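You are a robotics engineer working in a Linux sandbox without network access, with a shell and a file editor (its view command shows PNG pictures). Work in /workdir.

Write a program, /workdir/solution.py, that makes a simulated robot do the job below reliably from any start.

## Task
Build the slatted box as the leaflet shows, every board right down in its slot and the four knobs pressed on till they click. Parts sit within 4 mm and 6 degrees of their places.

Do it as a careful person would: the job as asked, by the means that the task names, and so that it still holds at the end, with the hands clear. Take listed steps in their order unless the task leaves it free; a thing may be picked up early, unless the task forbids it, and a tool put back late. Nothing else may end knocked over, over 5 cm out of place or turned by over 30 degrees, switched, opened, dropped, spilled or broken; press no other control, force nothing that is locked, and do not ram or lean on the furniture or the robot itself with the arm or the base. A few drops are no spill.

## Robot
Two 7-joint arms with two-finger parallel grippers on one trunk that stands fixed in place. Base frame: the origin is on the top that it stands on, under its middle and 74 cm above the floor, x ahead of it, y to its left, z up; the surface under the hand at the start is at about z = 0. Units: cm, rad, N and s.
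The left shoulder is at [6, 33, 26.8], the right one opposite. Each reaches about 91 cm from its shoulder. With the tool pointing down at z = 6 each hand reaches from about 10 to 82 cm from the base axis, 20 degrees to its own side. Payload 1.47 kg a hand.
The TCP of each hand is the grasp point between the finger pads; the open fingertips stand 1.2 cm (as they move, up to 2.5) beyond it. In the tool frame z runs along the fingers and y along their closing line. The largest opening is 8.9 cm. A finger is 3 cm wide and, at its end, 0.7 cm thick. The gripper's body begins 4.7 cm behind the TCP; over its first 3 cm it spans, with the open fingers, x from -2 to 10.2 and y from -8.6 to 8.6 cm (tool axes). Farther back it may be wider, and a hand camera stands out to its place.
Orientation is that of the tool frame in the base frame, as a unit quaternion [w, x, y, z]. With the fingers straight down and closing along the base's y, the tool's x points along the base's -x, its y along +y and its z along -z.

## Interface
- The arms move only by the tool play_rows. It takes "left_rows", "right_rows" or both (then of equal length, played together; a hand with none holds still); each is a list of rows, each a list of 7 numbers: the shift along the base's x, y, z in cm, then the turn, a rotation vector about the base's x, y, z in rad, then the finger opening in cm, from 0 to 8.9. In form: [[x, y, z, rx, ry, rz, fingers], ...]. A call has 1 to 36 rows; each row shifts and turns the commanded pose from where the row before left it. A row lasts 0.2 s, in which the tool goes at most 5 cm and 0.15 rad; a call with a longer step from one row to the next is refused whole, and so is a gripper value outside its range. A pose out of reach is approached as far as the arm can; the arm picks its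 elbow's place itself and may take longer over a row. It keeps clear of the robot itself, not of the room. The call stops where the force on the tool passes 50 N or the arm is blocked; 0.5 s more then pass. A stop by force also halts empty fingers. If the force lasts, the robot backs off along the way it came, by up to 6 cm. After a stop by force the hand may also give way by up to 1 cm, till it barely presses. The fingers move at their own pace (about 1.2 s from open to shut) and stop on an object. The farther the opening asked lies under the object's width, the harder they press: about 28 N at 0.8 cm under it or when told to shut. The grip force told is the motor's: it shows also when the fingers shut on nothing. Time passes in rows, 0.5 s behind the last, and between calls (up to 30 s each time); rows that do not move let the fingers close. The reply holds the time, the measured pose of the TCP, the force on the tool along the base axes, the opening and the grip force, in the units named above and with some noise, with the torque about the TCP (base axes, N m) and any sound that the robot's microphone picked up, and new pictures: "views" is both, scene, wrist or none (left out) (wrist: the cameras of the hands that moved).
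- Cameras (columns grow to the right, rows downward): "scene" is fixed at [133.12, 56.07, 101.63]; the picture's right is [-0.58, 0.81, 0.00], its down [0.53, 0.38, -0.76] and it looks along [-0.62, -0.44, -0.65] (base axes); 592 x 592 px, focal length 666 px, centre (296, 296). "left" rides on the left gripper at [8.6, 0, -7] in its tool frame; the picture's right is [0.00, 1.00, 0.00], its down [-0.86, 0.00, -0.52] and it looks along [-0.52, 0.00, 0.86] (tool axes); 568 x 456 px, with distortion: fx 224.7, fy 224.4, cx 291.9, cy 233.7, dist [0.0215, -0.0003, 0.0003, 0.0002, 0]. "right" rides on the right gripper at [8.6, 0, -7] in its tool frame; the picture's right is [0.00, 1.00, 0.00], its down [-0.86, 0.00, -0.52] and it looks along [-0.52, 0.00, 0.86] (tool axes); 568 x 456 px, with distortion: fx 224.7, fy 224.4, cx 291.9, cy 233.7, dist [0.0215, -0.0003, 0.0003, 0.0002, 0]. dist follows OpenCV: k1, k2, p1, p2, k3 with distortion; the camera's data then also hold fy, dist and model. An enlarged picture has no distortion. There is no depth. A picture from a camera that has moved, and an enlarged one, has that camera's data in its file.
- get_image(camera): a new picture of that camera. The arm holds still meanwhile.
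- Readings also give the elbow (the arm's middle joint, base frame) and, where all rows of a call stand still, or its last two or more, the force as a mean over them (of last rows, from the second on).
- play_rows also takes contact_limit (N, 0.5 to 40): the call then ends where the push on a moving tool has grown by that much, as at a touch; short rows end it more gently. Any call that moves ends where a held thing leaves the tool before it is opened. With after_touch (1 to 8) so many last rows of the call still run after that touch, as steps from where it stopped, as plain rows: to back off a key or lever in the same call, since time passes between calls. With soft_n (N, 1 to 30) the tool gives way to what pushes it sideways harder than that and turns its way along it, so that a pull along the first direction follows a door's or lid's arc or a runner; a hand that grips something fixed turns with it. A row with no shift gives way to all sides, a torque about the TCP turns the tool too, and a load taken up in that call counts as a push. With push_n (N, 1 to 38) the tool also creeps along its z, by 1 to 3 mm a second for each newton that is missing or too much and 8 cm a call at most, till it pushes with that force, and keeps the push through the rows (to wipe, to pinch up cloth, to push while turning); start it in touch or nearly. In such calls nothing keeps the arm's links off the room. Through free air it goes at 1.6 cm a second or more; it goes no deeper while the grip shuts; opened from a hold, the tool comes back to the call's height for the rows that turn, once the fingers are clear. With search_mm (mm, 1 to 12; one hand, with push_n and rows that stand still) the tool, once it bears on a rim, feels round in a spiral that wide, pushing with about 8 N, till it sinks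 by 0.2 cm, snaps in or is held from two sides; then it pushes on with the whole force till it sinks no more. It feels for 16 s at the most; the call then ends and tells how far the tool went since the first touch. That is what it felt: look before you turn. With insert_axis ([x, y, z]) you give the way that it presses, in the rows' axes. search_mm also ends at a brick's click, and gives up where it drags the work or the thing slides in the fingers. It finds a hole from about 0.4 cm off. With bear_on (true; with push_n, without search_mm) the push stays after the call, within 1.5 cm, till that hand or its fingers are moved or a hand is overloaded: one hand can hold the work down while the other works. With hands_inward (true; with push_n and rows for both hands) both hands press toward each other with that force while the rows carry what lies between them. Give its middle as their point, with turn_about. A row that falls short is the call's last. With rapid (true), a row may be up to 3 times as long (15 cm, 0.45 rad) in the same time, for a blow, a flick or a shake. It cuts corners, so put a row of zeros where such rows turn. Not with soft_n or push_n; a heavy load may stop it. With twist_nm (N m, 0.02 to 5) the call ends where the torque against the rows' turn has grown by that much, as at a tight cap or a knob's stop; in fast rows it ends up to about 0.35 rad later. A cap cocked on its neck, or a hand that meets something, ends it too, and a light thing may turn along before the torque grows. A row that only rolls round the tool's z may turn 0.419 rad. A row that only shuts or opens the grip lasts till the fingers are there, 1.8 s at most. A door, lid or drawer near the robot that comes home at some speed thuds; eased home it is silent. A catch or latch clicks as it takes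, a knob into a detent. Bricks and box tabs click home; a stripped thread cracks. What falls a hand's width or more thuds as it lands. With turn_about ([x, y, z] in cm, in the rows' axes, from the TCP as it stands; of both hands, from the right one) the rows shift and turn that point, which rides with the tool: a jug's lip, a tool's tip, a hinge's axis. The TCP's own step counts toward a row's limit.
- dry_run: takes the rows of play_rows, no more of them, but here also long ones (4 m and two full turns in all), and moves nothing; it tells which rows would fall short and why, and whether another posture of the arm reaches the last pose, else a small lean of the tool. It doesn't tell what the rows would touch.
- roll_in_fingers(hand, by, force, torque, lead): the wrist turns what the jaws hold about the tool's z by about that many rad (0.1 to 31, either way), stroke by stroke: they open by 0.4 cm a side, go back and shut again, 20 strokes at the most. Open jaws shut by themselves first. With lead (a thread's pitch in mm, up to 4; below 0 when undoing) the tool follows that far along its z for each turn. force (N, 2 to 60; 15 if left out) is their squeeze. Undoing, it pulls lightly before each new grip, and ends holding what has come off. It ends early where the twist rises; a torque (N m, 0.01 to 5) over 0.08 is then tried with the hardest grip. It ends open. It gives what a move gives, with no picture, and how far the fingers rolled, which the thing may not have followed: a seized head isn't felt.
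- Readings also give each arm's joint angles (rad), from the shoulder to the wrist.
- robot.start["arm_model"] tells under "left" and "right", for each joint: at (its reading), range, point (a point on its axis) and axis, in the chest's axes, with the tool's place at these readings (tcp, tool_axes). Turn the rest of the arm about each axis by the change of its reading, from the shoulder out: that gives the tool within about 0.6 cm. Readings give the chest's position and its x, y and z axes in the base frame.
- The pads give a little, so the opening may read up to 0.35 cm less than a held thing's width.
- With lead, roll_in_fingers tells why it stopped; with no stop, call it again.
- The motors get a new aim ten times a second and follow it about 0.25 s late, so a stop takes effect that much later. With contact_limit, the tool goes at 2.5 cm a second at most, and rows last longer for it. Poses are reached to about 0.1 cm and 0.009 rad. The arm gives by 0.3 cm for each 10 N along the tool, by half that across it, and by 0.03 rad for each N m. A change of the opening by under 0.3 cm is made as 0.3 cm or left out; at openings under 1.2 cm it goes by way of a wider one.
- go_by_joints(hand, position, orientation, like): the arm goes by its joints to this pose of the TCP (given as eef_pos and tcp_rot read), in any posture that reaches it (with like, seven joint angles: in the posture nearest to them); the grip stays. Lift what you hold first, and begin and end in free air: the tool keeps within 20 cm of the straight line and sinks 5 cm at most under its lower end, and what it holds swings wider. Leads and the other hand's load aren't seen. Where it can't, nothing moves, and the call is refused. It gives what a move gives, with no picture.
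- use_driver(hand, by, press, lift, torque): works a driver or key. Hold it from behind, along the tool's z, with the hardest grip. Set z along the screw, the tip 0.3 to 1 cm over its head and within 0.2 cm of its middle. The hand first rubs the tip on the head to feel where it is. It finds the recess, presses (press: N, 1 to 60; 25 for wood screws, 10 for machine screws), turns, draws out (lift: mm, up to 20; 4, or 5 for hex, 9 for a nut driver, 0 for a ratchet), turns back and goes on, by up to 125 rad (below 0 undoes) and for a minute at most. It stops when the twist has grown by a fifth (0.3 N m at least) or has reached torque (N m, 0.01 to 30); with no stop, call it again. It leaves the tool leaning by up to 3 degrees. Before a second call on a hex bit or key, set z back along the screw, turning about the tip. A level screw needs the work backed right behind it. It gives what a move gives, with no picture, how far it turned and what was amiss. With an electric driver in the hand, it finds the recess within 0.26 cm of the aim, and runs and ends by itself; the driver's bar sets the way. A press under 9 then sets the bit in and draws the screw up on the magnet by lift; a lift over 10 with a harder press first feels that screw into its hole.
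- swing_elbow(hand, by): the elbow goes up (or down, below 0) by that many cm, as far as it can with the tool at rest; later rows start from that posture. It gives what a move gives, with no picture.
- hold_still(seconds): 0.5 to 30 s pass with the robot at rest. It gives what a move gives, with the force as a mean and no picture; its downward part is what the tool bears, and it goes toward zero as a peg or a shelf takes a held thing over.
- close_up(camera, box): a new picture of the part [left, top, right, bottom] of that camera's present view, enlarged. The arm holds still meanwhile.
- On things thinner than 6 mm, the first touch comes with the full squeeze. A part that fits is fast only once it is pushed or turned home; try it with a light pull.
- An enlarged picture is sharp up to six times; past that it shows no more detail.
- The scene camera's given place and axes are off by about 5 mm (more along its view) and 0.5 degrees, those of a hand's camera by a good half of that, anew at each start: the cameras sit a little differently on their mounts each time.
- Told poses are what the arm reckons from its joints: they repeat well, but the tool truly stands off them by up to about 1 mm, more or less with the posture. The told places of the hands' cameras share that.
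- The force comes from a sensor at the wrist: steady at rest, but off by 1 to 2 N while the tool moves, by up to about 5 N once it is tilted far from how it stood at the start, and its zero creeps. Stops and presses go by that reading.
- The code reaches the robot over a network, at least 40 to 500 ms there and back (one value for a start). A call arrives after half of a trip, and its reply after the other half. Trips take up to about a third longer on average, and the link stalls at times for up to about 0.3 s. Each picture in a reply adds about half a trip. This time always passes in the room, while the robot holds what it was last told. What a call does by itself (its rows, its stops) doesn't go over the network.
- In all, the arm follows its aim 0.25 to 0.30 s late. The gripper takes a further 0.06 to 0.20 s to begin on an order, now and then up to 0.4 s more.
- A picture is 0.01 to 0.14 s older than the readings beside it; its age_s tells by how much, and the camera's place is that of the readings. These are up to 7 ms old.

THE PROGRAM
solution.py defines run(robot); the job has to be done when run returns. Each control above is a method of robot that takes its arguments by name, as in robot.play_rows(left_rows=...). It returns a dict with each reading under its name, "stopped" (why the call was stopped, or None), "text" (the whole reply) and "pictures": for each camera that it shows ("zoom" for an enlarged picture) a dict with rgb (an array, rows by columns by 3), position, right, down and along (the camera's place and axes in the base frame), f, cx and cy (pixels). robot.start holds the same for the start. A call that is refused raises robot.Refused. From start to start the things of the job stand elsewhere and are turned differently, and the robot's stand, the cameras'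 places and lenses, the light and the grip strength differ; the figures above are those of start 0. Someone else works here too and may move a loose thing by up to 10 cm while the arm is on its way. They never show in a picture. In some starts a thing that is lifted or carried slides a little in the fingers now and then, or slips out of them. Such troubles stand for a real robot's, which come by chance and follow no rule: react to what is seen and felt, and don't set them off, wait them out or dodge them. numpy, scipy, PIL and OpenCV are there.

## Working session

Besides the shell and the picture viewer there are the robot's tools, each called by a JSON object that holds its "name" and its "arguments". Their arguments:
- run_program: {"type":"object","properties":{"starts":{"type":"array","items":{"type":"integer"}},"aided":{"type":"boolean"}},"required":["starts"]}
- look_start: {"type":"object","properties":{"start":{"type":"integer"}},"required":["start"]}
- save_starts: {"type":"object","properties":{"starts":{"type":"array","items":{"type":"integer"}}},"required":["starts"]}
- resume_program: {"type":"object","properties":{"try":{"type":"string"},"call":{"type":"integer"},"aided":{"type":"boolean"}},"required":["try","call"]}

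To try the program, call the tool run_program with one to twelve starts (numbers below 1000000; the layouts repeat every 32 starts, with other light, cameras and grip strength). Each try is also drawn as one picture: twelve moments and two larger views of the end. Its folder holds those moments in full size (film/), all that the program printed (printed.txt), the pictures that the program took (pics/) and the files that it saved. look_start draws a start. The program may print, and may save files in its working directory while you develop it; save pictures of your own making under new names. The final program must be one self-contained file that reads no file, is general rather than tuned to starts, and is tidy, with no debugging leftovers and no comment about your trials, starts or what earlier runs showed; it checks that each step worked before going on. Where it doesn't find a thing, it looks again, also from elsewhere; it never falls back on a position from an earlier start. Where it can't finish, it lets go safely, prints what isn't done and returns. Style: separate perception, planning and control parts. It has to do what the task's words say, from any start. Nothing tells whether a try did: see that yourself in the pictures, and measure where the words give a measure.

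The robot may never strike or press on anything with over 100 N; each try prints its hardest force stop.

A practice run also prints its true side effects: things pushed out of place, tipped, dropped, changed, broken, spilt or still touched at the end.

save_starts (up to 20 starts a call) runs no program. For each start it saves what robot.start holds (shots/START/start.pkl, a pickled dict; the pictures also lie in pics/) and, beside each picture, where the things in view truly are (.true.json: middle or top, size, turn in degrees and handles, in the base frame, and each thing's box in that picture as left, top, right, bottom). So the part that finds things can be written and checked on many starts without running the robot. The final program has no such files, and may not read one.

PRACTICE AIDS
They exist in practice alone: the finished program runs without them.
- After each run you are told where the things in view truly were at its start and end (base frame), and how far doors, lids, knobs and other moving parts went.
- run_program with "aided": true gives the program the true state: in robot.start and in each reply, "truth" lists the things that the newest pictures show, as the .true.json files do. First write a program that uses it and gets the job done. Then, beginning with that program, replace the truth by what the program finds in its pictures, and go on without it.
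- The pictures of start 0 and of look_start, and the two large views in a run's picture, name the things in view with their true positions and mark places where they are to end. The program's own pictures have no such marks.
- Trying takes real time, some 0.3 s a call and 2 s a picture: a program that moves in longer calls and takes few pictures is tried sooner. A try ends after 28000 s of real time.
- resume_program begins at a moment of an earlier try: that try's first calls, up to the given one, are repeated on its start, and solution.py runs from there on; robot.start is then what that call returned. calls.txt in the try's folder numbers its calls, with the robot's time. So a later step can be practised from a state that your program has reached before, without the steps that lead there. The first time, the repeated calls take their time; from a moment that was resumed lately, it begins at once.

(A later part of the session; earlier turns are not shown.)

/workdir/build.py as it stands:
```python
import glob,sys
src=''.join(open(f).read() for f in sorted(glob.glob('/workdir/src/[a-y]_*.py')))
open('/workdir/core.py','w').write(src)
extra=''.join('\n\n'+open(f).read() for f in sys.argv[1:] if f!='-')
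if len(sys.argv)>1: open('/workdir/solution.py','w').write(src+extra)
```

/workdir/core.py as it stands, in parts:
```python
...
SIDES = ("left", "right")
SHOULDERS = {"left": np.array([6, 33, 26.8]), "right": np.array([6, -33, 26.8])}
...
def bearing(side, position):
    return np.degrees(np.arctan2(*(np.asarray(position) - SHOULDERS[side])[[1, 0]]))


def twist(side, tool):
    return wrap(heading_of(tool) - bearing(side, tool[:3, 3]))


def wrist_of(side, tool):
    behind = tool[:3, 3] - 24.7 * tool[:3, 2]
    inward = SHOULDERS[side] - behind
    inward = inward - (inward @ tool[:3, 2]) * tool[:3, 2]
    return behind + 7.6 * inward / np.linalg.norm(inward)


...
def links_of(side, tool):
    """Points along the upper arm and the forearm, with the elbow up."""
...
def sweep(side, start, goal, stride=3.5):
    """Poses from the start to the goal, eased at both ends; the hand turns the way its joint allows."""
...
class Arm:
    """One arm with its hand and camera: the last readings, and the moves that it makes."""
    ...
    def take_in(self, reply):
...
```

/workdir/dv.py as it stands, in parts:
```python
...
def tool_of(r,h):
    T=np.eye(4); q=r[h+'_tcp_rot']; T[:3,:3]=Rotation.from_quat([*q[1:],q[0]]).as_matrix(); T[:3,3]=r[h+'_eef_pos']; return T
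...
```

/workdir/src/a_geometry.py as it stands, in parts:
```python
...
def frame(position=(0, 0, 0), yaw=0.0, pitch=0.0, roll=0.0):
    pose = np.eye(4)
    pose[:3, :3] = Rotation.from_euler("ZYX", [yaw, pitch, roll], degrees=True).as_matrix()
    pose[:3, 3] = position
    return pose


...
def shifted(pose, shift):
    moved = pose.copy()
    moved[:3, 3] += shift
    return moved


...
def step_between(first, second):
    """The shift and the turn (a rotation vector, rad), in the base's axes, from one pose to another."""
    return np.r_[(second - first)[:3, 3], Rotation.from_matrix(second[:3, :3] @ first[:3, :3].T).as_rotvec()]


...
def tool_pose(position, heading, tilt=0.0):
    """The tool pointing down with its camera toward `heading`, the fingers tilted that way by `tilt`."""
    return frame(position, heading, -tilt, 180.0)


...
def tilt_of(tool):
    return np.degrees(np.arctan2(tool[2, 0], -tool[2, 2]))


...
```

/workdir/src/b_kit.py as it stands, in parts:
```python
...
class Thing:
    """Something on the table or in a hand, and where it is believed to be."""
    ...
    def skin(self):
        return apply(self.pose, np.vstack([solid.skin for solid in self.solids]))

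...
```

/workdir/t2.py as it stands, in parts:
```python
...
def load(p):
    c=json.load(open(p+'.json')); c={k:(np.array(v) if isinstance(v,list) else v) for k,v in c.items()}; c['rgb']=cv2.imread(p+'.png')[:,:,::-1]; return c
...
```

{"name": "run_program", "arguments": {"starts": [0,3,8,10], "aided": true}}

```text
start 0: the program ran to its end; ended at 187 s after 78 calls; force stops 0; side effects: sc post2 is still touched; picture: runs/013_start0/film.png
truly, at the start (base frame, cm): mortised floor board middle [59.5, -13.8, 0.9], turned 0.0 degrees; corner post middle [49.9, 32.6, 6.8], turned -177.0 degrees; corner post middle [49.6, 38.8, 6.8], turned 93.0 degrees; corner post middle [43.4, 38.4, 6.8], turned -177.0 degrees; corner post middle [43.7, 32.2, 6.8], turned -87.0 degrees; side slat middle [57.7, -37.5, 2.8], turned 75.0 degrees; side slat middle [65.8, -39.6, 2.8], turned 75.0 degrees; side slat middle [61.7, -38.6, 2.8], turned 75.0 degrees; side slat middle [53.6, -36.4, 2.8], turned 75.0 degrees; end board middle [58.9, 16.7, 5.4], turned 176.0 degrees; end board middle [59.5, 25.3, 5.4], turned 176.0 degrees; divider board middle [59.2, 21.0, 5.4], turned 176.0 degrees; post knob middle [46.6, -43.2, 1.2], turned -106.0 degrees; post knob middle [45.3, -36.4, 1.2], turned 110.0 degrees; post knob middle [44.0, -25.6, 1.2], turned 63.0 degrees; post knob middle [37.4, -10.3, 1.2], turned -71.0 degrees
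truly, at the end (base frame, cm): mortised floor board middle [59.5, -13.8, 0.9], turned 0.0 degrees; corner post middle [70.2, -7.7, 6.4], turned 180.0 degrees; corner post middle [70.2, -20.1, 6.4], turned 89.0 degrees; corner post middle [48.8, -20.0, 7.3], turned 0.0 degrees; corner post middle [43.7, 32.2, 6.8], turned -87.0 degrees; side slat middle [57.7, -37.5, 2.8], turned 75.0 degrees; side slat middle [65.8, -39.6, 2.8], turned 75.0 degrees; side slat middle [61.7, -38.6, 2.8], turned 75.0 degrees; side slat middle [53.6, -36.4, 2.8], turned 75.0 degrees; end board middle [58.9, 16.7, 5.4], turned 176.0 degrees; end board middle [59.5, 25.3, 5.4], turned 176.0 degrees; divider board middle [59.2, 21.0, 5.4], turned 176.0 degrees; post knob middle [46.6, -43.2, 1.2], turned -106.0 degrees; post knob middle [45.3, -36.4, 1.2], turned 110.0 degrees; post knob middle [44.0, -25.6, 1.2], turned 63.0 degrees; post knob middle [37.4, -10.3, 1.2], turned -71.0 degrees
nc(a, 'round', decimals=decimals, out=out)
    return _wrapit(obj, method, *args, **kwds)
    result = getattr(arr, method)(*args, **kwds)
numpy._core._exceptions._UFuncOutputCastingError: Cannot cast ufunc 'multiply' output from dtype('float64') to dtype('bool') with casting rule 'same_kind'

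calls 78 real 250 cpu 26

start 3: the program ran to its end; ended at 599 s after 251 calls; force stops 0; side effects: none; picture: runs/013_start3/film.png
truly, at the start (base frame, cm): mortised floor board middle [55.9, -4.5, 0.9], turned -178.0 degrees; corner post middle [43.9, 33.7, 6.8], turned 167.0 degrees; corner post middle [45.3, 39.8, 6.8], turned 77.0 degrees; corner post middle [39.2, 41.2, 6.8], turned 167.0 degrees; corner post middle [37.8, 35.1, 6.8], turned -103.0 degrees; side slat middle [57.5, -32.7, 2.8], turned 88.0 degrees; side slat middle [65.9, -33.0, 2.8], turned 88.0 degrees; side slat middle [61.7, -32.9, 2.8], turned 88.0 degrees; side slat middle [53.3, -32.5, 2.8], turned 88.0 degrees; end board middle [51.5, 17.9, 5.4], turned -165.0 degrees; end board middle [49.3, 26.3, 5.4], turned -165.0 degrees; divider board middle [50.4, 22.1, 5.4], turned -165.0 degrees; post knob middle [22.7, -29.0, 1.2], turned 96.0 degrees; post knob middle [42.9, -33.0, 1.2], turned 130.0 degrees; post knob middle [41.8, -18.6, 1.2], turned -82.0 degrees; post knob middle [47.8, -23.7, 1.2], turned 137.0 degrees
truly, at the end (base frame, cm): mortised floor board middle [55.9, -4.5, 0.9], turned -178.0 degrees; corner post middle [66.8, -10.4, 6.4], turned 92.0 degrees; corner post middle [45.4, -11.0, 6.4], turned 1.0 degrees; corner post middle [66.4, 1.9, 6.4], turned -178.0 degrees; corner post middle [45.0, 1.4, 6.4], turned -89.0 degrees; side slat middle [55.8, 1.9, 4.1], turned 1.0 degrees; side slat middle [56.2, -11.0, 4.1], turned 2.0 degrees; side slat middle [56.1, -11.1, 8.7], turned 2.0 degrees; side slat middle [55.8, 1.9, 8.7], turned 1.0 degrees; end board middle [67.0, -4.2, 6.4], turned -88.0 degrees; end board middle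 [44.9, -4.9, 6.4], turned 92.0 degrees; divider board middle [55.9, -4.5, 5.2], turned 91.0 degrees; post knob middle [45.0, 1.4, 12.4], turned -177.0 degrees; post knob middle [66.4, 1.9, 12.4], turned -40.0 degrees; post knob middle [66.8, -10.4, 12.4], turned 143.0 degrees; leaflet middle [20.6, -4.2, 13.3], turned 96.0 degrees
Not done: no way to bring a knob to its place
calls 251 real 839 cpu 62

start 8: the program ran to its end; ended at 430 s after 194 calls; force stops 0; side effects: none; picture: runs/013_start8/film.png
truly, at the start (base frame, cm): mortised floor board middle [54.1, -17.9, 0.9], turned 102.0 degrees; corner post middle [59.7, 24.5, 6.8], turned -162.0 degrees; corner post middle [57.8, 30.4, 6.8], turned 108.0 degrees; corner post middle [51.9, 28.5, 6.8], turned -162.0 degrees; corner post middle [53.8, 22.6, 6.8], turned -72.0 degrees; side slat middle [59.8, -46.5, 2.8], turned 63.0 degrees; side slat middle [67.2, -50.4, 2.8], turned 63.0 degrees; side slat middle [63.5, -48.4, 2.8], turned 63.0 degrees; side slat middle [56.0, -44.6, 2.8], turned 63.0 degrees; end board middle [47.8, 2.6, 5.4], turned -153.0 degrees; end board middle [43.9, 10.3, 5.4], turned -153.0 degrees; divider board middle [45.8, 6.4, 5.4], turned -153.0 degrees; post knob middle [45.5, -47.7, 1.2], turned 59.0 degrees; post knob middle [44.9, -39.6, 1.2], turned -145.0 degrees; post knob middle [23.3, -31.7, 1.2], turned 120.0 degrees; post knob middle [37.5, -25.5, 1.2], turned -10.0 degrees
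truly, at the end (base frame, cm): mortised floor board middle [54.1, -17.9, 0.9], turned 102.0 degrees; corner post middle [59.7, 24.5, 6.8], turned -162.0 degrees; corner post middle [50.4, -29.6, 6.4], turned 13.0 degrees; corner post middle [51.9, 28.5, 6.8], turned -162.0 degrees; corner post middle [53.8, 22.6, 6.8], turned -72.0 degrees; side slat middle [59.8, -46.5, 2.8], turned 63.0 degrees; side slat middle [67.2, -50.4, 2.8], turned 63.0 degrees; side slat middle [63.5, -48.4, 2.8], turned 63.0 degrees; side slat middle [56.0, -44.6, 2.8], turned 63.0 degrees; end board middle [47.8, 2.6, 5.4], turned -153.0 degrees; end board middle [43.9, 10.3, 5.4], turned -153.0 degrees; divider board middle [45.8, 6.4, 5.4], turned -153.0 degrees; post knob middle [45.5, -47.7, 1.2], turned 59.0 degrees; post knob middle [44.9, -39.6, 1.2], turned -145.0 degrees; post knob middle [23.3, -31.7, 1.2], turned 120.0 degrees; post knob middle [37.5, -25.5, 1.2], turned -10.0 degrees
Not done: too many attempts at a post
calls 194 real 568 cpu 132

start 10: the program ran to its end; ended at 743 s after 281 calls; force stops 0; side effects: none; picture: runs/013_start10/film.png
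truly, at the start (base frame, cm): mortised floor board middle [55.3, 0.7, 0.9], turned 135.0 degrees; corner post middle [43.2, 35.2, 6.8], turned -157.0 degrees; corner post middle [40.7, 40.9, 6.8], turned 113.0 degrees; corner post middle [35.0, 38.5, 6.8], turned -157.0 degrees; corner post middle [37.5, 32.8, 6.8], turned -67.0 degrees; side slat middle [57.1, -32.1, 2.8], turned 104.0 degrees; side slat middle [65.2, -30.1, 2.8], turned 104.0 degrees; side slat middle [61.2, -31.1, 2.8], turned 104.0 degrees; side slat middle [53.0, -33.1, 2.8], turned 104.0 degrees; end board middle [60.3, 22.7, 5.4], turned -169.0 degrees; end board middle [58.7, 31.1, 5.4], turned -169.0 degrees; divider board middle [59.5, 26.9, 5.4], turned -169.0 degrees; post knob middle [35.0, -39.7, 1.2], turned 113.0 degrees; post knob middle [43.2, -22.0, 1.2], turned -110.0 degrees; post knob middle [46.3, -31.1, 1.2], turned -1.0 degrees; post knob middle [36.5, -21.7, 1.2], turned 118.0 degrees
truly, at the end (base frame, cm): mortised floor board middle [55.3, 0.7, 0.9], turned 135.0 degrees; corner post middle [67.3, -2.5, 6.4], turned 135.0 degrees; corner post middle [43.3, 3.9, 6.4], turned -45.0 degrees; corner post middle [52.1, 12.7, 6.4], turned -135.0 degrees; corner post middle [58.5, -11.2, 6.4], turned 45.0 degrees; side slat middle [59.9, 5.4, 4.1], turned -45.0 degrees; side slat middle [50.8, -3.9, 4.1], turned 135.0 degrees; side slat middle [50.7, -3.8, 8.7], turned 135.0 degrees; side slat middle [60.0, 5.3, 8.7], turned -45.0 degrees; end board middle [47.5, 8.6, 6.4], turned -135.0 degrees; end board middle [63.2, -7.0, 6.4], turned -135.0 degrees; divider board middle [55.3, 0.8, 5.2], turned -135.0 degrees; post knob middle [67.3, -2.5, 12.4], turned 156.0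 degrees; post knob middle [43.3, 3.9, 12.4], turned -85.0 degrees; post knob middle [58.5, -11.2, 12.4], turned 14.0 degrees; post knob middle [52.1, 12.7, 12.4], turned 145.0 degrees
calls 281 real 1036 cpu 62
```

```bash
cd /workdir; for s in 0 3 8 10; do echo == $s; grep -E "^EVENT" runs/013_start$s/log.txt | cut -c1-200; grep NOTE runs/013_start$s/log.txt | awk '{printf "%s ", $NF}'; echo; done; grep -E "PLAN|grooves" runs/013_start8/log.txt | head -40
```

```text
== 0
0.03 0.11 0.05 2))) 
== 3
EVENT #173 misfit ['', 'cream slat'] -> 0.38
0.15 0.02 0.05 0.04 0.13 0.15 0.06 0.15 0.09 0.2 0.09 0.06 0.05 
== 8
EVENT #3 t=10 [46.84, -34.34, 32.1] right hand out of reach, approached as far as the arm can: row 10 (row 10: joint 7 at its end (1 is at the shoulder); short by 0.6 cm and 0.122 rad)
EVENT #6 t=21 [46.88, -34.32, 32.19] right hand out of reach, approached as far as the arm can: row 1 (row 1: joint 7 at its end (1 is at the shoulder); short by 1.1 cm and 0.052 rad)
EVENT #8 t=22 [46.88, -34.32, 32.19] right hand out of reach, approached as far as the arm can: row 1 (row 1: joint 7 at its end (1 is at the shoulder); short by 0.6 cm and 0.052 rad)
EVENT #10 t=24 [46.88, -34.32, 32.19] right hand out of reach, approached as far as the arm can: row 1 (row 1: joint 7 at its end (1 is at the shoulder); short by 0.4 cm and 0.07 rad)
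EVENT #12 t=26 [46.88, -34.32, 32.19] right hand out of reach, approached as far as the arm can: row 1 (row 1: joint 7 at its end (1 is at the shoulder); short by 0.5 cm and 0.052 rad)
EVENT #15 t=34 [46.88, -34.32, 32.19] right hand out of reach, approached as far as the arm can: row 1 (row 1: joint 7 at its end (1 is at the shoulder); short by 0.5 cm and 0.052 rad)
EVENT #18 t=39 [46.87, -34.33, 32.19] right hand out of reach, approached as far as the arm can: row 1 (row 1: joint 7 at its end (1 is at the shoulder); short by 0.5 cm and 0.052 rad)
EVENT #21 t=49 [46.88, -34.33, 32.19] right hand out of reach, approached as far as the arm can: row 1 (row 1: joint 7 at its end (1 is at the shoulder); short by 0.5 cm and 0.052 rad)
EVENT #24 t=58 [46.88, -34.32, 32.19] right hand out of reach, approached as far as the arm can: row 1 (row 1: joint 7 at its end (1 is at the shoulder); short by 0.5 cm and 0.052 rad)
EVENT #31 t=75 [46.88, -34.33, 32.16] right hand out of reach, approached as far as the arm can: row 1 (row 1: joint 7 at its end (1 is at the shoulder); short by 0.5 cm and 0.052 rad)
EVENT #42 t=105 [46.82, -34.35, 32.14] right hand out of reach, approached as far as the arm can: row 1 (row 1: the arm would meet the robot's body; short by 1.4 cm and 0.07 rad)
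EVENT #43 track ['', 'post'] -> False
EVENT #46 t=110 [46.82, -34.36, 32.14] right hand out of reach, approached as far as the arm can: row 1 (row 1: joint 7 at its end (1 is at the shoulder); short by 0.3 cm and 0.052 rad)
EVENT #47 search ['post'] -> None
EVENT #49 t=120 [46.82, -34.35, 32.14] right hand out of reach, approached as far as the arm can: row 1 (row 1: the arm would meet the robot's body; short by 1.4 cm and 0.07 rad)
EVENT #50 track ['', 'post'] -> False
EVENT #53 t=125 [46.83, -34.34, 32.14] right hand out of reach, approached as far as the arm can: row 1 (row 1: joint 7 at its end (1 is at the shoulder); short by 0.3 cm and 0.052 rad)
EVENT #54 search ['post'] -> None
EVENT #56 t=135 [46.83, -34.34, 32.14] right hand out of reach, approached as far as the arm can: row 1 (row 1: the arm would meet the robot's body; short by 1.4 cm and 0.07 rad)
EVENT #57 track ['', 'post'] -> False
EVENT #60 t=140 [46.82, -34.36, 32.14] right hand out of reach, approached as far as the arm can: row 1 (row 1: joint 7 at its end (1 is at the shoulder); short by 0.3 cm and 0.052 rad)
EVENT #61 search ['post'] -> None
EVENT #63 t=150 [46.82, -34.35, 32.14] right hand out of reach, approached as far as the arm can: row 1 (row 1: the arm would meet the robot's body; short by 1.4 cm and 0.07 rad)
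EVENT #64 track ['', 'post'] -> False
EVENT #67 t=155 [46.82, -34.35, 32.14] right hand out of reach, approached as far as the arm can: row 1 (row 1: joint 7 at its end (1 is at the shoulder); short by 0.3 cm and 0.052 rad)
EVENT #68 search ['post'] -> None
EVENT #70 t=165 [46.82, -34.35, 32.14] right hand out of reach, approached as far as the arm can: row 1 (row 1: the arm would meet the robot's body; short by 1.4 cm and 0.07 rad)
EVENT #71 track ['', 'post'] -> False
EVENT #74 t=170 [46.83, -34.34, 32.14] right hand out of reach, approached as far as the arm can: row 1 (row 1: joint 7 at its end (1 is at the shoulder); short by 0.3 cm and 0.052 rad)
EVENT #75 search ['post'] -> None
EVENT #77 t=180 [46.82, -34.35, 32.14] right hand out of reach, approached as far as the arm can: row 1 (row 1: the arm would meet the robot's body; short by 1.4 cm and 0.07 rad)
EVENT #78 track ['', 'post'] -> False
EVENT #81 t=186 [46.82, -34.34, 32.14] right hand out of reach, approached as far as the arm can: row 1 (row 1: joint 7 at its end (1 is at the shoulder); short by 0.3 cm and 0.052 rad)
EVENT #82 search ['post'] -> None
EVENT #84 t=195 [46.82, -34.35, 32.14] right hand out of reach, approached as far as the arm can: row 1 (row 1: the arm would meet the robot's body; short by 1.4 cm and 0.07 rad)
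EVENT #85 track ['', 'post'] -> False
EVENT #88 t=201 [46.82, -34.36, 32.14] right hand out of reach, approached as far as the arm can: row 1 (row 1: joint 7 at its end (1 is at the shoulder); short by 0.3 cm and 0.052 rad)
EVENT #89 search ['post'] -> None
EVENT #91 t=211 [46.82, -34.35, 32.14] right hand out of reach, approached as far as the arm can: row 1 (row 1: the arm would meet the robot's body; short by 1.4 cm and 0.07 rad)
EVENT #92 track ['', 'post'] -> False
EVENT #95 t=216 [46.82, -34.36, 32.14] right hand out of reach, approached as far as the arm can: row 1 (row 1: joint 7 at its end (1 is at the shoulder); short by 0.3 cm and 0.052 rad)
EVENT #96 search ['post'] -> None
EVENT #98 t=226 [46.83, -34.34, 32.14] right hand out of reach, approached as far as the arm can: row 1 (row 1: the arm would meet the robot's body; short by 1.4 cm and 0.07 rad)
EVENT #99 track ['', 'post'] -> False
EVENT #102 t=232 [46.83, -34.34, 32.14] right hand out of reach, approached as far as the arm can: row 1 (row 1: joint 7 at its end (1 is at the shoulder); short by 0.3 cm and 0.052 rad)
EVENT #103 search ['post'] -> None
EVENT #105 t=242 [46.82, -34.35, 32.14] right hand out of reach, approached as far as the arm can: row 1 (row 1: the arm would meet the robot's body; short by 1.4 cm and 0.07 rad)
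EVENT #106 track ['', 'post'] -> False
EVENT #109 t=247 [46.82, -34.35, 32.14] right hand out of reach, approached as far as the arm can: row 1 (row 1: joint 7 at its end (1 is at the shoulder); short by 0.3 cm and 0.052 rad)
EVENT #110 search ['post'] -> None
EVENT #112 t=257 [46.83, -34.34, 32.14] right hand out of reach, approached as far as the arm can: row 1 (row 1: the arm would meet the robot's body; short by 1.4 cm and 0.07 rad)
EVENT #113 track ['', 'post'] -> False
EVENT #116 t=262 [46.82, -34.35, 32.14] right hand out of reach, approached as far as the arm can: row 1 (row 1: joint 7 at its end (1 is at the shoulder); short by 0.3 cm and 0.052 rad)
EVENT #117 search ['post'] -> None
EVENT #119 t=272 [46.82, -34.35, 32.14] right hand out of reach, approached as far as the arm can: row 1 (row 1: the arm would meet the robot's body; short by 1.4 cm and 0.07 rad)
EVENT #120 track ['', 'post'] -> False
EVENT #123 t=278 [46.83, -34.34, 32.14] right hand out of reach, approached as far as the arm can: row 1 (row 1: joint 7 at its end (1 is at the shoulder); short by 0.3 cm and 0.052 rad)
EVENT #124 search ['post'] -> None
EVENT #126 t=288 [46.82, -34.35, 32.14] right hand out of reach, approached as far as the arm can: row 1 (row 1: the arm would meet the robot's body; short by 1.4 cm and 0.07 rad)
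EVENT #127 track ['', 'post'] -> False
EVENT #130 t=293 [46.83, -34.34, 32.14] right hand out of reach, approached as far as the arm can: row 1 (row 1: joint 7 at its end (1 is at the shoulder); short by 0.3 cm and 0.052 rad)
EVENT #131 search ['post'] -> None
EVENT #133 t=303 [46.83, -34.34, 32.14] right hand out of reach, approached as far as the arm can: row 1 (row 1: the arm would meet the robot's body; short by 1.4 cm and 0.07 rad)
EVENT #134 track ['', 'post'] -> False
EVENT #137 t=309 [46.82, -34.35, 32.14] right hand out of reach, approached as far as the arm can: row 1 (row 1: joint 7 at its end (1 is at the shoulder); short by 0.3 cm and 0.052 rad)
EVENT #138 search ['post'] -> None
EVENT #140 t=318 [46.83, -34.34, 32.14] right hand out of reach, approached as far as the arm can: row 1 (row 1: the arm would meet the robot's body; short by 1.4 cm and 0.07 rad)
EVENT #141 track ['', 'post'] -> False
EVENT #144 t=324 [46.82, -34.35, 32.14] right hand out of reach, approached as far as the arm can: row 1 (row 1: joint 7 at its end (1 is at the shoulder); short by 0.3 cm and 0.052 rad)
EVENT #145 search ['post'] -> None
EVENT #147 t=334 [46.83, -34.34, 32.14] right hand out of reach, approached as far as the arm can: row 1 (row 1: the arm would meet the robot's body; short by 1.4 cm and 0.07 rad)
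EVENT #148 track ['', 'post'] -> False
EVENT #151 t=339 [46.82, -34.36, 32.14] right hand out of reach, approached as far as the arm can: row 1 (row 1: joint 7 at its end (1 is at the shoulder); short by 0.3 cm and 0.052 rad)
EVENT #152 search ['post'] -> None
EVENT #154 t=349 [46.83, -34.34, 32.14] right hand out of reach, approached as far as the arm can: row 1 (row 1: the arm would meet the robot's body; short by 1.4 cm and 0.07 rad)
EVENT #155 track ['', 'post'] -> False
EVENT #158 t=354 [46.82, -34.34, 32.14] right hand out of reach, approached as far as the arm can: row 1 (row 1: joint 7 at its end (1 is at the shoulder); short by 0.3 cm and 0.052 rad)
EVENT #159 search ['post'] -> None
EVENT #161 t=364 [46.83, -34.34, 32.14] right hand out of reach, approached as far as the arm can: row 1 (row 1: the arm would meet the robot's body; short by 1.4 cm and 0.07 rad)
EVENT #162 track ['', 'post'] -> False
EVENT #165 t=369 [46.82, -34.35, 32.14] right hand out of reach, approached as far as the arm can: row 1 (row 1: joint 7 at its end (1 is at the shoulder); short by 0.3 cm and 0.052 rad)
EVENT #166 search ['post'] -> None
EVENT #168 t=379 [46.83, -34.34, 32.14] right hand out of reach, approached as far as the arm can: row 1 (row 1: the arm would meet the robot's body; short by 1.4 cm and 0.07 rad)
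EVENT #169 track ['', 'post'] -> False
EVENT #172 t=384 [46.82, -34.35, 32.14] right hand out of reach, approached as far as the arm can: row 1 (row 1: joint 7 at its end (1 is at the shoulder); short by 0.3 cm and 0.052 rad)
EVENT #173 search ['post'] -> None
EVENT #175 t=394 [46.82, -34.34, 32.14] right hand out of reach, approached as far as the arm can: row 1 (row 1: the arm would meet the robot's body; short by 1.4 cm and 0.07 rad)
EVENT #176 track ['', 'post'] -> False
EVENT #179 t=399 [46.82, -34.36, 32.14] right hand out of reach, approached as far as the arm can: row 1 (row 1: joint 7 at its end (1 is at the shoulder); short by 0.3 cm and 0.052 rad)
EVENT #180 search ['post'] -> None
EVENT #182 t=409 [46.82, -34.35, 32.14] right hand out of reach, approached as far as the arm can: row 1 (row 1: the arm would meet the robot's body; short by 1.4 cm and 0.07 rad)
EVENT #183 track ['', 'post'] -> False
EVENT #186 t=414 [46.82, -34.36, 32.14] right hand out of reach, approached as far as the arm can: row 1 (row 1: joint 7 at its end (1 is at the shoulder); short by 0.3 cm and 0.052 rad)
EVENT #187 search ['post'] -> None
EVENT #189 t=424 [46.82, -34.35, 32.14] right hand out of reach, approached as far as the arm can: row 1 (row 1: the arm would meet the robot's body; short by 1.4 cm and 0.07 rad)
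EVENT #190 track ['', 'post'] -> False
EVENT #193 t=429 [46.82, -34.35, 32.14] right hand out of reach, approached as far as the arm can: row 1 (row 1: joint 7 at its end (1 is at the shoulder); short by 0.3 cm and 0.052 rad)
EVENT #194 search ['post'] -> None
0.16 
== 10
EVENT #26 t=86 [58.3, -11.24, 24.4] the right upper arm leant on something, up to 13 N
EVENT #178 misfit ['', 'cream slat'] -> 0.71
EVENT #192 misfit ['', 'cream slat'] -> 0.55
EVENT #280 misfit ['', 'cream slat'] -> 0.53
EVENT #280 misfit ['', 'green slat'] -> inf
0.04 0.03 0.02 0.08 0.11 0.12 0.18 0.13 0.17 0.07 0.14 0.07 0.04 0.05 0.16 0.08 0.05 0.08 0.11 0.09 0.08 0.11 0.12 0.1 0.08 0.07 0.14 
PLAN left post [57.9, 30.4, 1.0] -> [50.4, -29.6, 0.6] tilt 30 grasp [0.0, 0.0, 9.4] cost 6.1
   grooves -90 yaw 108 truth [108.0]
   grooves 0 yaw -162 truth [-162.0]
   grooves None yaw None truth [-162.0]
   grooves None yaw None truth [-72.0]
PLAN left post [57.9, 30.4, 1.1] -> [50.4, -29.6, 0.6] tilt 30 grasp [0.0, 0.0, 9.4] cost 4.9
   grooves 0 yaw -162 truth [-162.0]
   grooves None yaw None truth [-72.0]
PLAN right post [53.9, 22.6, 1.0] -> [62.5, -26.9, 0.6] tilt 20 grasp [0.0, 0.0, 9.4] cost 4.3
PLAN right post [53.8, 22.6, 1.0] -> [62.5, -26.9, 0.6] tilt 20 grasp [0.0, 0.0, 9.4] cost 4.3
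PLAN right post [53.9, 22.5, 1.0] -> [62.5, -26.9, 0.6] tilt 20 grasp [0.0, 0.0, 9.4] cost 4.3
PLAN right post [53.9, 22.6, 1.0] -> [62.5, -26.9, 0.6] tilt 20 grasp [0.0, 0.0, 9.4] cost 4.3
PLAN right post [53.9, 22.6, 1.0] -> [62.5, -26.9, 0.6] tilt 20 grasp [0.0, 0.0, 9.4] cost 4.3
PLAN right post [53.9, 22.6, 1.0] -> [62.5, -26.9, 0.6] tilt 20 grasp [0.0, 0.0, 9.4] cost 4.3
PLAN right post [53.8, 22.6, 1.0] -> [62.5, -26.9, 0.6] tilt 20 grasp [0.0, 0.0, 9.4] cost 4.3
PLAN right post [53.8, 22.6, 1.0] -> [62.5, -26.9, 0.6] tilt 20 grasp [0.0, 0.0, 9.4] cost 4.3
PLAN right post [53.9, 22.6, 1.0] -> [62.5, -26.9, 0.6] tilt 20 grasp [0.0, 0.0, 9.4] cost 4.3
PLAN right post [53.8, 22.6, 1.0] -> [62.5, -26.9, 0.6] tilt 20 grasp [0.0, 0.0, 9.4] cost 4.3
PLAN right post [53.8, 22.6, 1.0] -> [62.5, -26.9, 0.6] tilt 20 grasp [0.0, 0.0, 9.4] cost 4.3
PLAN right post [53.9, 22.6, 1.0] -> [62.5, -26.9, 0.6] tilt 20 grasp [0.0, 0.0, 9.4] cost 4.3
PLAN right post [53.8, 22.6, 1.0] -> [62.5, -26.9, 0.6] tilt 20 grasp [0.0, 0.0, 9.4] cost 4.3
PLAN right post [53.8, 22.5, 1.0] -> [62.5, -26.9, 0.6] tilt 20 grasp [0.0, 0.0, 9.4] cost 4.3
PLAN right post [53.8, 22.6, 1.0] -> [62.5, -26.9, 0.6] tilt 20 grasp [0.0, 0.0, 9.4] cost 4.3
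PLAN right post [53.8, 22.6, 1.0] -> [62.5, -26.9, 0.6] tilt 20 grasp [0.0, 0.0, 9.4] cost 4.3
PLAN right post [53.8, 22.6, 1.0] -> [62.5, -26.9, 0.6] tilt 20 grasp [0.0, 0.0, 9.4] cost 4.3
PLAN right post [53.9, 22.6, 1.0] -> [62.5, -26.9, 0.6] tilt 20 grasp [0.0, 0.0, 9.4] cost 4.3
PLAN right post [53.8, 22.6, 1.0] -> [62.5, -26.9, 0.6] tilt 20 grasp [0.0, 0.0, 9.4] cost 4.3
PLAN right post [53.8, 22.6, 1.0] -> [62.5, -26.9, 0.6] tilt 20 grasp [0.0, 0.0, 9.4] cost 4.3
PLAN right post [53.9, 22.6, 1.0] -> [62.5, -26.9, 0.6] tilt 20 grasp [0.0, 0.0, 9.4] cost 4.3
PLAN right post [53.8, 22.6, 1.0] -> [62.5, -26.9, 0.6] tilt 20 grasp [0.0, 0.0, 9.4] cost 4.3
```

```bash
cd /workdir && cat > j.py <<'EOF'
import pickle,sys,numpy as np
st,C=pickle.load(open(f'runs/{sys.argv[1]}/calls.pkl','rb'))
a,b=int(sys.argv[2]),int(sys.argv[3])
if a==0:
    for s in('left','right'): print(s,st[s+'_eef_pos'],st[s+'_joint angles'],st[s+'_elbow'])
for i,(n,kw,r) in enumerate(C,1):
    if a<=i<=b and n!='close_up':
        s='left' if 'left_rows' in kw or kw.get('hand')=='left' else 'right'
        print(i,s,r[s+'_eef_pos'],r[s+'_tcp_rot'],r[s+'_joint angles'],r[s+'_elbow'])
if len(sys.argv)>4:
    for s in ('left','right'): print(st['arm_model'][s])
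    print(st['chest position'])
EOF
python j.py 013_start8 0 8 x | cut -c1-1500; python j.py 013_start10 0 4; python j.py 013_start10 20 28; grep -n "^ #6[4-9]\|^ #7\|fit post" runs/013_start0/log.txt | tail -14 | sed 's/ el\[[^]]*\]//' | cut -c1-200
```

```text
left [46.21, 2.17, 32.83] [0.471, 0.098, 0.194, 1.639, -0.019, 1.407, -2.473] [12.6, 28.5, 55.51]
right [43.33, -37.94, 30.31] [1.082, -0.677, -0.911, 2.142, -0.52, 1.471, -2.791] [2.21, -48.9, 51.71]
1 left [54.05, 26.92, 35.96] [0.001, 0.999, -0.001, 0.043] [0.176, -0.047, -0.045, 1.738, -0.012, 1.367, 0.133] [9.79, 32.61, 56.29]
3 right [46.84, -34.34, 32.1] [-0.014, -0.493, 0.87, -0.005] [2.464, -1.763, -0.459, 1.831, -1.456, 2.719, -3.061] [30.58, -49.8, 25.89]
5 left [36.05, 49.9, 31.93] [-0.001, 1.0, -0.001, 0.0] [-0.019, -0.501, -0.384, 2.211, -0.185, 1.403, -0.33] [-3.79, 34.8, 54.79]
6 right [46.88, -34.32, 32.19] [-0.014, -0.492, 0.87, -0.006] [2.464, -1.758, -0.461, 1.829, -1.454, 2.717, -3.06] [30.61, -49.81, 26.0]
8 right [46.88, -34.32, 32.19] [-0.014, -0.492, 0.87, -0.006] [2.464, -1.758, -0.461, 1.829, -1.454, 2.717, -3.06] [30.61, -49.81, 26.0]
{'at': [0.47176, 0.09721, 0.19391, 1.63956, -0.0192, 1.40621, -2.47348], 'range': [[-3.05433, 3.05433], [-2.02458, 2.05949], [-3.05433, 3.05433], [-0.05236, 3.15905], [-3.05433, 3.05433], [-1.65806, 3.10669], [-3.05433, 3.05433]], 'point': [[6.0, 33.0, 0.0], [6.0, 33.0, 0.0], [8.53, 31.71, 29.17], [12.64, 28.48, 28.66], [40.26, 6.88, 30.71], [40.26, 6.88, 30.71], [46.23, 2.17, 21.01]], 'axis': [[0.0, 0.0, -1.0], [0.4544, 0.8908, 0.0], [-0.0865, 0.0441, -0.9953], [0.6168, 0.7869, -0.0187], [-0.7746, 0.611, 0.1635], [0.6194, 0.7851, 0.0001], [-0.0004, 0.0001, 1.0]], 'slides': [False, False, False, False, False, False, False], 'tcp': [46.23, 2.17, 6.03], 'tool_axes':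 [[-1.0, -0.0002, -0.0004], [-0.0002, 1.0, -0.0001], [0.0004, -0.0001, -1.0]]}
{'at': [1.0821, -0.67632, -0.91054, 2.14187, -0.51924, 1.47131, -2.79113], 'range': [[-3.05433, 3.05433], [-2.02458, 2.05949], [-3.05433, 3.05433], [-0.05236, 3.15905], [-3.05433, 3.05433], [-1.65806, 3.10669], [-3.05433, 3.05433]], 'point': [[6.0, -33.0, 0.0], [6.0, -33.0, 0.0], [-2.61, -49.19, 22.85], [2.23, -48.92, 24.87], [36.18, -40.59, 28.19], [36.18, -40.59, 28.19], [43.32, -37.97, 18.49]], 'axis': [[0.0, 0.0, 1.0], [-0.883, 0.4694, 0.0], [-0.2938, -0.5527, 0.7798], [-0.2525, 0.8318, 0.4944], [0.9344, 0.3422, -0.0985], [-0.3438, 0.939, 0.0006], [0.0005, 0.0008, -1.0]], 'slides': [False, False, False, False, False, False, False], 'tcp': [43.33, -37.96, 3.51], 'tool_axes': [[-1.0, -0.0006, -0.0005], [-0.0006, 1.0, 0.0008], [0.0005, 0.0008, -1.0]]}
[0.01, -0.01, 26.8]
left [44.45, 12.84, 27.48] [0.869, -0.154, -0.363, 2.061, -0.058, 1.225, -2.611] [7.61, 33.9, 56.51]
right [42.97, -17.42, 25.05] [1.44, -0.428, -0.913, 2.218, -0.356, 1.213, -2.438] [8.9, -42.7, 54.8]
1 left [54.07, 26.87, 36.05] [0.001, 0.999, 0.002, 0.044] [0.497, -0.051, -0.354, 1.737, -0.03, 1.368, 0.152] [9.89, 33.0, 56.29]
3 right [53.86, -27.01, 35.96] [0.0, 0.999, 0.001, 0.043] [0.901, -0.075, -0.738, 1.745, -0.066, 1.368, 0.173] [9.79, -33.87, 56.3]
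20 right [37.18, 32.9, 24.43] [-0.049, 0.946, 0.196, 0.254] [0.833, 0.763, 0.672, 1.169, -0.96, 1.134, 1.216] [19.21, -13.61, 45.11]
22 right [37.55, 32.86, 15.95] [-0.052, 0.946, 0.196, 0.254] [0.824, 0.824, 0.606, 1.29, -1.026, 0.969, 1.326] [20.4, -12.99, 43.49]
23 right [37.54, 32.86, 10.48] [-0.052, 0.946, 0.197, 0.253] [0.824, 0.902, 0.588, 1.314, -1.112, 0.902, 1.405] [21.28, -12.18, 41.5]
24 right [37.54, 32.87, 10.52] [-0.052, 0.946, 0.197, 0.254] [0.824, 0.901, 0.588, 1.314, -1.112, 0.902, 1.405] [21.3, -12.2, 41.63]
25 right [37.54, 32.91, 24.42] [-0.052, 0.946, 0.196, 0.253] [0.833, 0.759, 0.656, 1.171, -0.944, 1.119, 1.206] [19.19, -13.69, 45.21]
26 right [58.3, -11.24, 24.4] [-0.239, 0.371, 0.892, 0.098] [-0.536, 1.08, 1.466, 1.248, -0.552, 1.667, -1.609] [31.11, -41.8, 40.1]
28 right [58.57, -11.23, 13.75] [-0.238, 0.372, 0.892, 0.099] [-0.581, 1.203, 1.381, 1.414, -0.649, 1.473, -1.635] [32.01, -43.93, 36.4]
127:   fit post holder(3) moved [-0.06, 0.0, -0.01] rot [0.01, -0.03, -0.14] met 91/91=1.00 at [46.62, 35.47, -0.01] -176.9
128:   fit post(1) moved [0.0, -0.02, 0.01] rot [-0.03, -0.02, 0.17] met 25/25=1.00 at [43.36, 38.42, 1.0] -176.7 ERR(own axes) [0.04, -0.02, -0.05] yaw 0.3 tilt 0/0.1
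129: #69 t=166.4 l 10x[0.03, 0.04, -8.51] g4.2  -> [43.37, 38.49, 15.93] F[0.6, 0.5, 0.7] T[-0.11, 0.1, 0.02] op 4.20/0 
130: #70 t=169.4 l 12x[0.0, 0.0, -5.5] g4.2 {'contact_limit': 6} -> [43.4, 38.48, 10.41] F[0.6, 0.7, 0.8] T[-0.15, 0.08, 0.02] op 4.20/0 
131: #71 t=170.8 l 1x[0.0, 0.0, 0.0] g0.0  -> [43.39, 38.47, 10.42] F[0.4, 0.7, 0.7] T[-0.15, 0.08, 0.02] op 2.60/28 
132: #72 t=173.8 l 12x[0.0, 0.0, 14.0] g0.0  -> [43.4, 38.47, 24.39] F[0.6, 0.6, 0.1] T[-0.12, 0.09, 0.02] op 2.60/28 
133: #73 t=179.9 l 27x[5.29, -58.4, -0.01] g0.0  -> [48.62, -20.02, 24.33] F[-0.4, -0.2, -0.3] T[0.02, -0.06, 0.02] op 2.60/28 
134: #74 close_up {'camera': 'left', 'box': [124, 204, 350, 385]}
135:   fit post(1) in hand moved [0.0, 0.06, 0.01] rot [0.01, 0.22, 0.0] met 21/22=0.97 at [48.6, -20.04, 14.92] -0.4 ERR(own axes) [-0.03, 0.07, 0.07] yaw -0.4 tilt 0/0.3
137: #75 t=182.6 l 8x[0.22, 0.0, -10.69] g0.0  -> [48.82, -20.04, 13.67] F[-0.3, -0.7, -0.1] T[0.08, -0.04, 0.02] op 2.60/28 
138: #76 close_up {'camera': 'left', 'box': [44, 177, 351, 423]}
139:   fit post(1) in hand moved [-0.02, 0.02, 0.02] rot [0.07, -0.08, 0.01] met 21/21=0.99 at [48.78, -20.04, 4.24] -0.2 ERR(own axes) [-0.05, -0.03, -0.01] yaw -0.2 tilt 0/0.3
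141: #77 t=184.6 l 4x[-0.0, 0.03, -1.81] g0.0  -> [48.81, -20.04, 11.88] F[-0.5, -0.6, -0.3] T[0.07, -0.06, 0.03] op 2.60/28 
142: #78 t=186.8 l 17x[0.0, 0.0, -3.4] g0.0 {'contact_limit': 7} -> [48.87, -20.02, 11.01] F[-0.7, -0.4, -0.2] T[0.05, -0.07, 0.02] op 2.60/28 stopped in row 8 (left hand): TOUCH
```

```bash
cd /workdir && cat > sw.py <<'EOF'
from dv import *
import sys,glob
def swivel(side,r):
    T=tool_of(r,side); S=SHOULDERS[side]; E=np.array(r[side+'_elbow'])
    W=wrist_of(side,T); a=(W-S)/np.linalg.norm(W-S); up=np.array([0,0,1.])-a[2]*a; up/=np.linalg.norm(up)
    e=E-S; return np.degrees(np.arctan2(np.cross(up,e)@a,e@up)), np.linalg.norm(W-S)
if __name__=='__main__':
  for run in sys.argv[1:]:
    st,C=pickle.load(open(f'runs/{run}/calls.pkl','rb'))
    for side in SIDES:
        print(run,side); out=[]
        for i,(n,kw,r) in enumerate(C,1):
            if side+'_rows' in kw and len(kw[side+'_rows'])>9 and np.linalg.norm(np.array(kw[side+'_rows'])[:,:2].sum(0))>3:
                T=tool_of(r,side); sv,stx=swivel(side,r)
                out.append('%d:b%.0f tw%.0f t%.0f s%.0f|%.0f'%(i,bearing(side,T[:3,3]),twist(side,T),tilt_of(T),stx,sv))
        print('  '.join(out))
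EOF
python sw.py 013_start10 013_start3; grep "leaflet" runs/013_start10/log.txt | cut -c1-200
```

```text
013_start10 left
1:b-7 tw7 t5 s51|-1  5:b29 tw-30 t0 s40|-27  13:b-35 tw-83 t15 s54|15  19:b30 tw-30 t0 s40|18  42:b-30 tw-15 t20 s58|36  51:b11 tw-77 t0 s31|-48  53:b13 tw10 t-0 s36|-24  59:b-38 tw-97 t0 s46|0  68:b11 tw13 t-0 s31|-28  74:b-24 tw68 t-0 s48|3  89:b-33 tw78 t0 s55|10  98:b-2 tw13 t-0 s50|6  104:b-31 tw75 t0 s46|1  111:b30 tw-30 t-0 s40|-39  126:b-11 tw22 t-0 s52|16  139:b30 tw-29 t-0 s40|-59  215:b-61 tw3 t-0 s57|21  222:b-24 tw-6 t-0 s46|13  236:b30 tw-30 t-0 s40|-45
013_start10 right
3:b7 tw-7 t5 s51|4  6:b32 tw-83 t15 s55|-18  12:b-30 tw30 t-0 s40|14  20:b65 tw-41 t30 s59|30  26:b23 tw112 t30 s59|71  35:b-30 tw30 t-0 s40|46  112:b45 tw0 t10 s51|-11  125:b-30 tw30 t0 s40|39  140:b-2 tw-74 t-0 s48|-12  146:b38 tw96 t-0 s61|-24  153:b-0 tw-76 t-0 s56|-52  159:b30 tw-75 t0 s50|-44  166:b-4 tw-73 t-0 s44|-40  172:b38 tw97 t-0 s61|-28  179:b-1 tw-75 t-0 s51|-52  185:b30 tw-75 t-1 s50|-48  193:b-13 tw-1 t10 s21|-29  200:b26 tw3 t10 s59|-39  214:b-30 tw30 t0 s40|-20  237:b3 tw-3 t0 s36|-22  263:b45 tw0 t-0 s48|-28  277:b33 tw-58 t15 s55|-54  279:b36 tw59 t15 s55|-26  281:b-30 tw30 t0 s40|44
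013_start3 left
1:b-7 tw7 t5 s51|-1  5:b30 tw-30 t0 s40|-21  13:b-39 tw-83 t15 s57|9  19:b30 tw-30 t-0 s40|-72  44:b-27 tw29 t20 s56|-50  53:b10 tw-23 t0 s39|-63  59:b-48 tw-40 t-0 s56|10  70:b4 tw-17 t-0 s33|-25  76:b-39 tw40 t0 s48|1  91:b-37 tw-51 t0 s59|7  103:b30 tw-29 t-0 s40|-25  119:b-9 tw24 t-0 s42|-2  126:b-44 tw-44 t0 s51|-0  133:b30 tw-30 t-0 s40|-19  191:b-55 tw-15 t10 s51|-4  197:b-27 tw-1 t10 s58|1  211:b29 tw-30 t0 s40|-18
013_start3 right
3:b7 tw-7 t5 s51|3  6:b27 tw-83 t15 s52|-13  12:b-30 tw30 t-0 s40|15  20:b65 tw12 t30 s59|19  28:b20 tw-19 t30 s49|1  37:b-30 tw30 t0 s40|17  104:b48 tw-34 t20 s57|14  110:b25 tw66 t20 s60|28  118:b-30 tw29 t0 s40|-9  134:b4 tw84 t0 s47|7  140:b33 tw-32 t0 s58|16  147:b3 tw85 t-0 s55|19  154:b22 tw-21 t-0 s53|12  161:b4 tw84 t-0 s44|2  167:b34 tw-31 t0 s59|15  174:b3 tw85 t-0 s52|14  180:b22 tw-21 t-0 s53|12  190:b-30 tw30 t-0 s40|2  212:b13 tw-2 t10 s32|-6  218:b20 tw-4 t10 s55|15  232:b-0 tw-5 t-0 s33|-4  238:b41 tw5 t0 s47|10
   locate leaflet [(0.67, [29.3, -4.7], -2), (0.56, [17.4, 19.3], -151), (0.46, [28.9, -6.2], -4), (0.0, [22.0, 20.5], -160)]
   fit leaflet(1) moved [0.02, 0.3, 0.03] rot [0.03, 0.01, 0.95] met 88/121=0.72 at [29.36, -4.43, 0.03] -0.7
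```

```bash
cd /workdir && cat > exp2.py <<'EOF'
import pickle
LOG=[]
def run(robot):
    arm=Arm(robot,'right'); arm.asked_opening=0
    stand=Thing('leaflet',frame((29.36,-4.43,0),-0.7))
    def show(tag,r):
        extra=[l for l in r['text'].split('\n') if not l.startswith(('t:','left_','right_','chest','truth','TRUTH','right joints','left joints'))]
        T=arm.tool; E=np.array(r['right_elbow']); L=links_of('right',T)
        d=cdist(stand.skin(),np.linspace(SHOULDERS['right'],E,30)).min()
        print(tag,r['t'],r['right_eef_pos'],'el',r['right_elbow'],'top %.1f'%L[11,2],'d %.1f up %.1f'%(d,cdist(stand.skin(),L).min()),[e[:70] for e in extra])
        LOG.append((r['right_joint angles'],r['right_elbow'],extra)); return any('leant' in e for e in extra)
    def go(goal,stride=3.5):
        poses=sweep('right',arm.aim,goal,stride)
        rows=[[*step_between(a,b),0] for a,b in zip([arm.aim,*poses],poses)]
        r=robot.play_rows(right_rows=np.round(rows,5).tolist()); arm.take_in(r); arm.aim=arm.tool; return r
    def swing(by):
        r=robot.swing_elbow(hand='right',by=by); arm.take_in(r); arm.aim=arm.tool; return r
    show('swing',swing(20))
    for b,tilt in ((55,30),(42,30),(30,30)):
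        p=SHOULDERS['right']*(1,1,0)+np.array([66*np.cos(np.radians(b)),66*np.sin(np.radians(b)),26])
        show('go b%d'%b,go(tool_pose(p,b,tilt))); show('swing',swing(20))
        for k in range(14):
            if show('  out',go(shifted(arm.aim,[1.2*np.cos(np.radians(b)),1.2*np.sin(np.radians(b)),-0.7]))) if k<8 else show('  down',swing(-1)): break
        show('back',go(tool_pose(p,b,tilt))); show('swing',swing(20))
    pickle.dump((robot.start['arm_model'],LOG),open('probe.pkl','wb'))
EOF
python build.py exp2.py
```

```text
(no output)
```

{"name": "resume_program", "arguments": {"try": "013_start10", "call": 25}}

```text
start 10: the program crashed; ended at 82 s after 0 calls; force stops 0; side effects: sc post3 is still touched; picture: runs/014_start10/film.png
truly, at the start (base frame, cm): mortised floor board middle [55.3, 0.7, 0.9], turned 135.0 degrees; corner post middle [43.2, 35.2, 6.8], turned -157.0 degrees; corner post middle [40.7, 40.9, 6.8], turned 113.0 degrees; corner post middle [35.0, 38.5, 6.8], turned -157.0 degrees; corner post middle [37.5, 32.8, 6.8], turned -67.0 degrees; side slat middle [57.1, -32.1, 2.8], turned 104.0 degrees; side slat middle [65.2, -30.1, 2.8], turned 104.0 degrees; side slat middle [61.2, -31.1, 2.8], turned 104.0 degrees; side slat middle [53.0, -33.1, 2.8], turned 104.0 degrees; end board middle [60.3, 22.7, 5.4], turned -169.0 degrees; end board middle [58.7, 31.1, 5.4], turned -169.0 degrees; divider board middle [59.5, 26.9, 5.4], turned -169.0 degrees; post knob middle [35.0, -39.7, 1.2], turned 113.0 degrees; post knob middle [43.2, -22.0, 1.2], turned -110.0 degrees; post knob middle [46.3, -31.1, 1.2], turned -1.0 degrees; post knob middle [36.5, -21.7, 1.2], turned 118.0 degrees
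truly, at the end (base frame, cm): mortised floor board middle [55.3, 0.7, 0.9], turned 135.0 degrees; corner post middle [43.2, 35.2, 6.8], turned -157.0 degrees; corner post middle [40.7, 40.9, 6.8], turned 113.0 degrees; corner post middle [35.0, 38.5, 6.8], turned -157.0 degrees; corner post middle [37.5, 32.9, 20.7], turned -66.0 degrees; side slat middle [57.1, -32.1, 2.8], turned 104.0 degrees; side slat middle [65.2, -30.1, 2.8], turned 104.0 degrees; side slat middle [61.2, -31.1, 2.8], turned 104.0 degrees; side slat middle [53.0, -33.1, 2.8], turned 104.0 degrees; end board middle [60.3, 22.7, 5.4], turned -169.0 degrees; end board middle [58.7, 31.1, 5.4], turned -169.0 degrees; divider board middle [59.5, 26.9, 5.4], turned -169.0 degrees; post knob middle [35.0, -39.7, 1.2], turned 113.0 degrees; post knob middle [43.2, -22.0, 1.2], turned -110.0 degrees; post knob middle [46.3, -31.1, 1.2], turned -1.0 degrees; post knob middle [36.5, -21.7, 1.2], turned 118.0 degrees
Traceback (most recent call last):
  File "solution.py", line 1345, in run
    arm=Arm(robot,'right'); arm.asked_opening=0
  File "solution.py", line 981, in __init__
    self.lens = robot.start["pictures"][side]
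                ~~~~~~~~~~~~~~~~~~~~~~~^^^^^^
KeyError: 'right'
```

```bash
cd /workdir && sed -i "s/^    arm=Arm(robot,'right'); arm.asked_opening=0/    robot.start['pictures']=robot.get_image(camera='right')['pictures']\n&/" exp2.py && python build.py exp2.py
```

```text
(no output)
```

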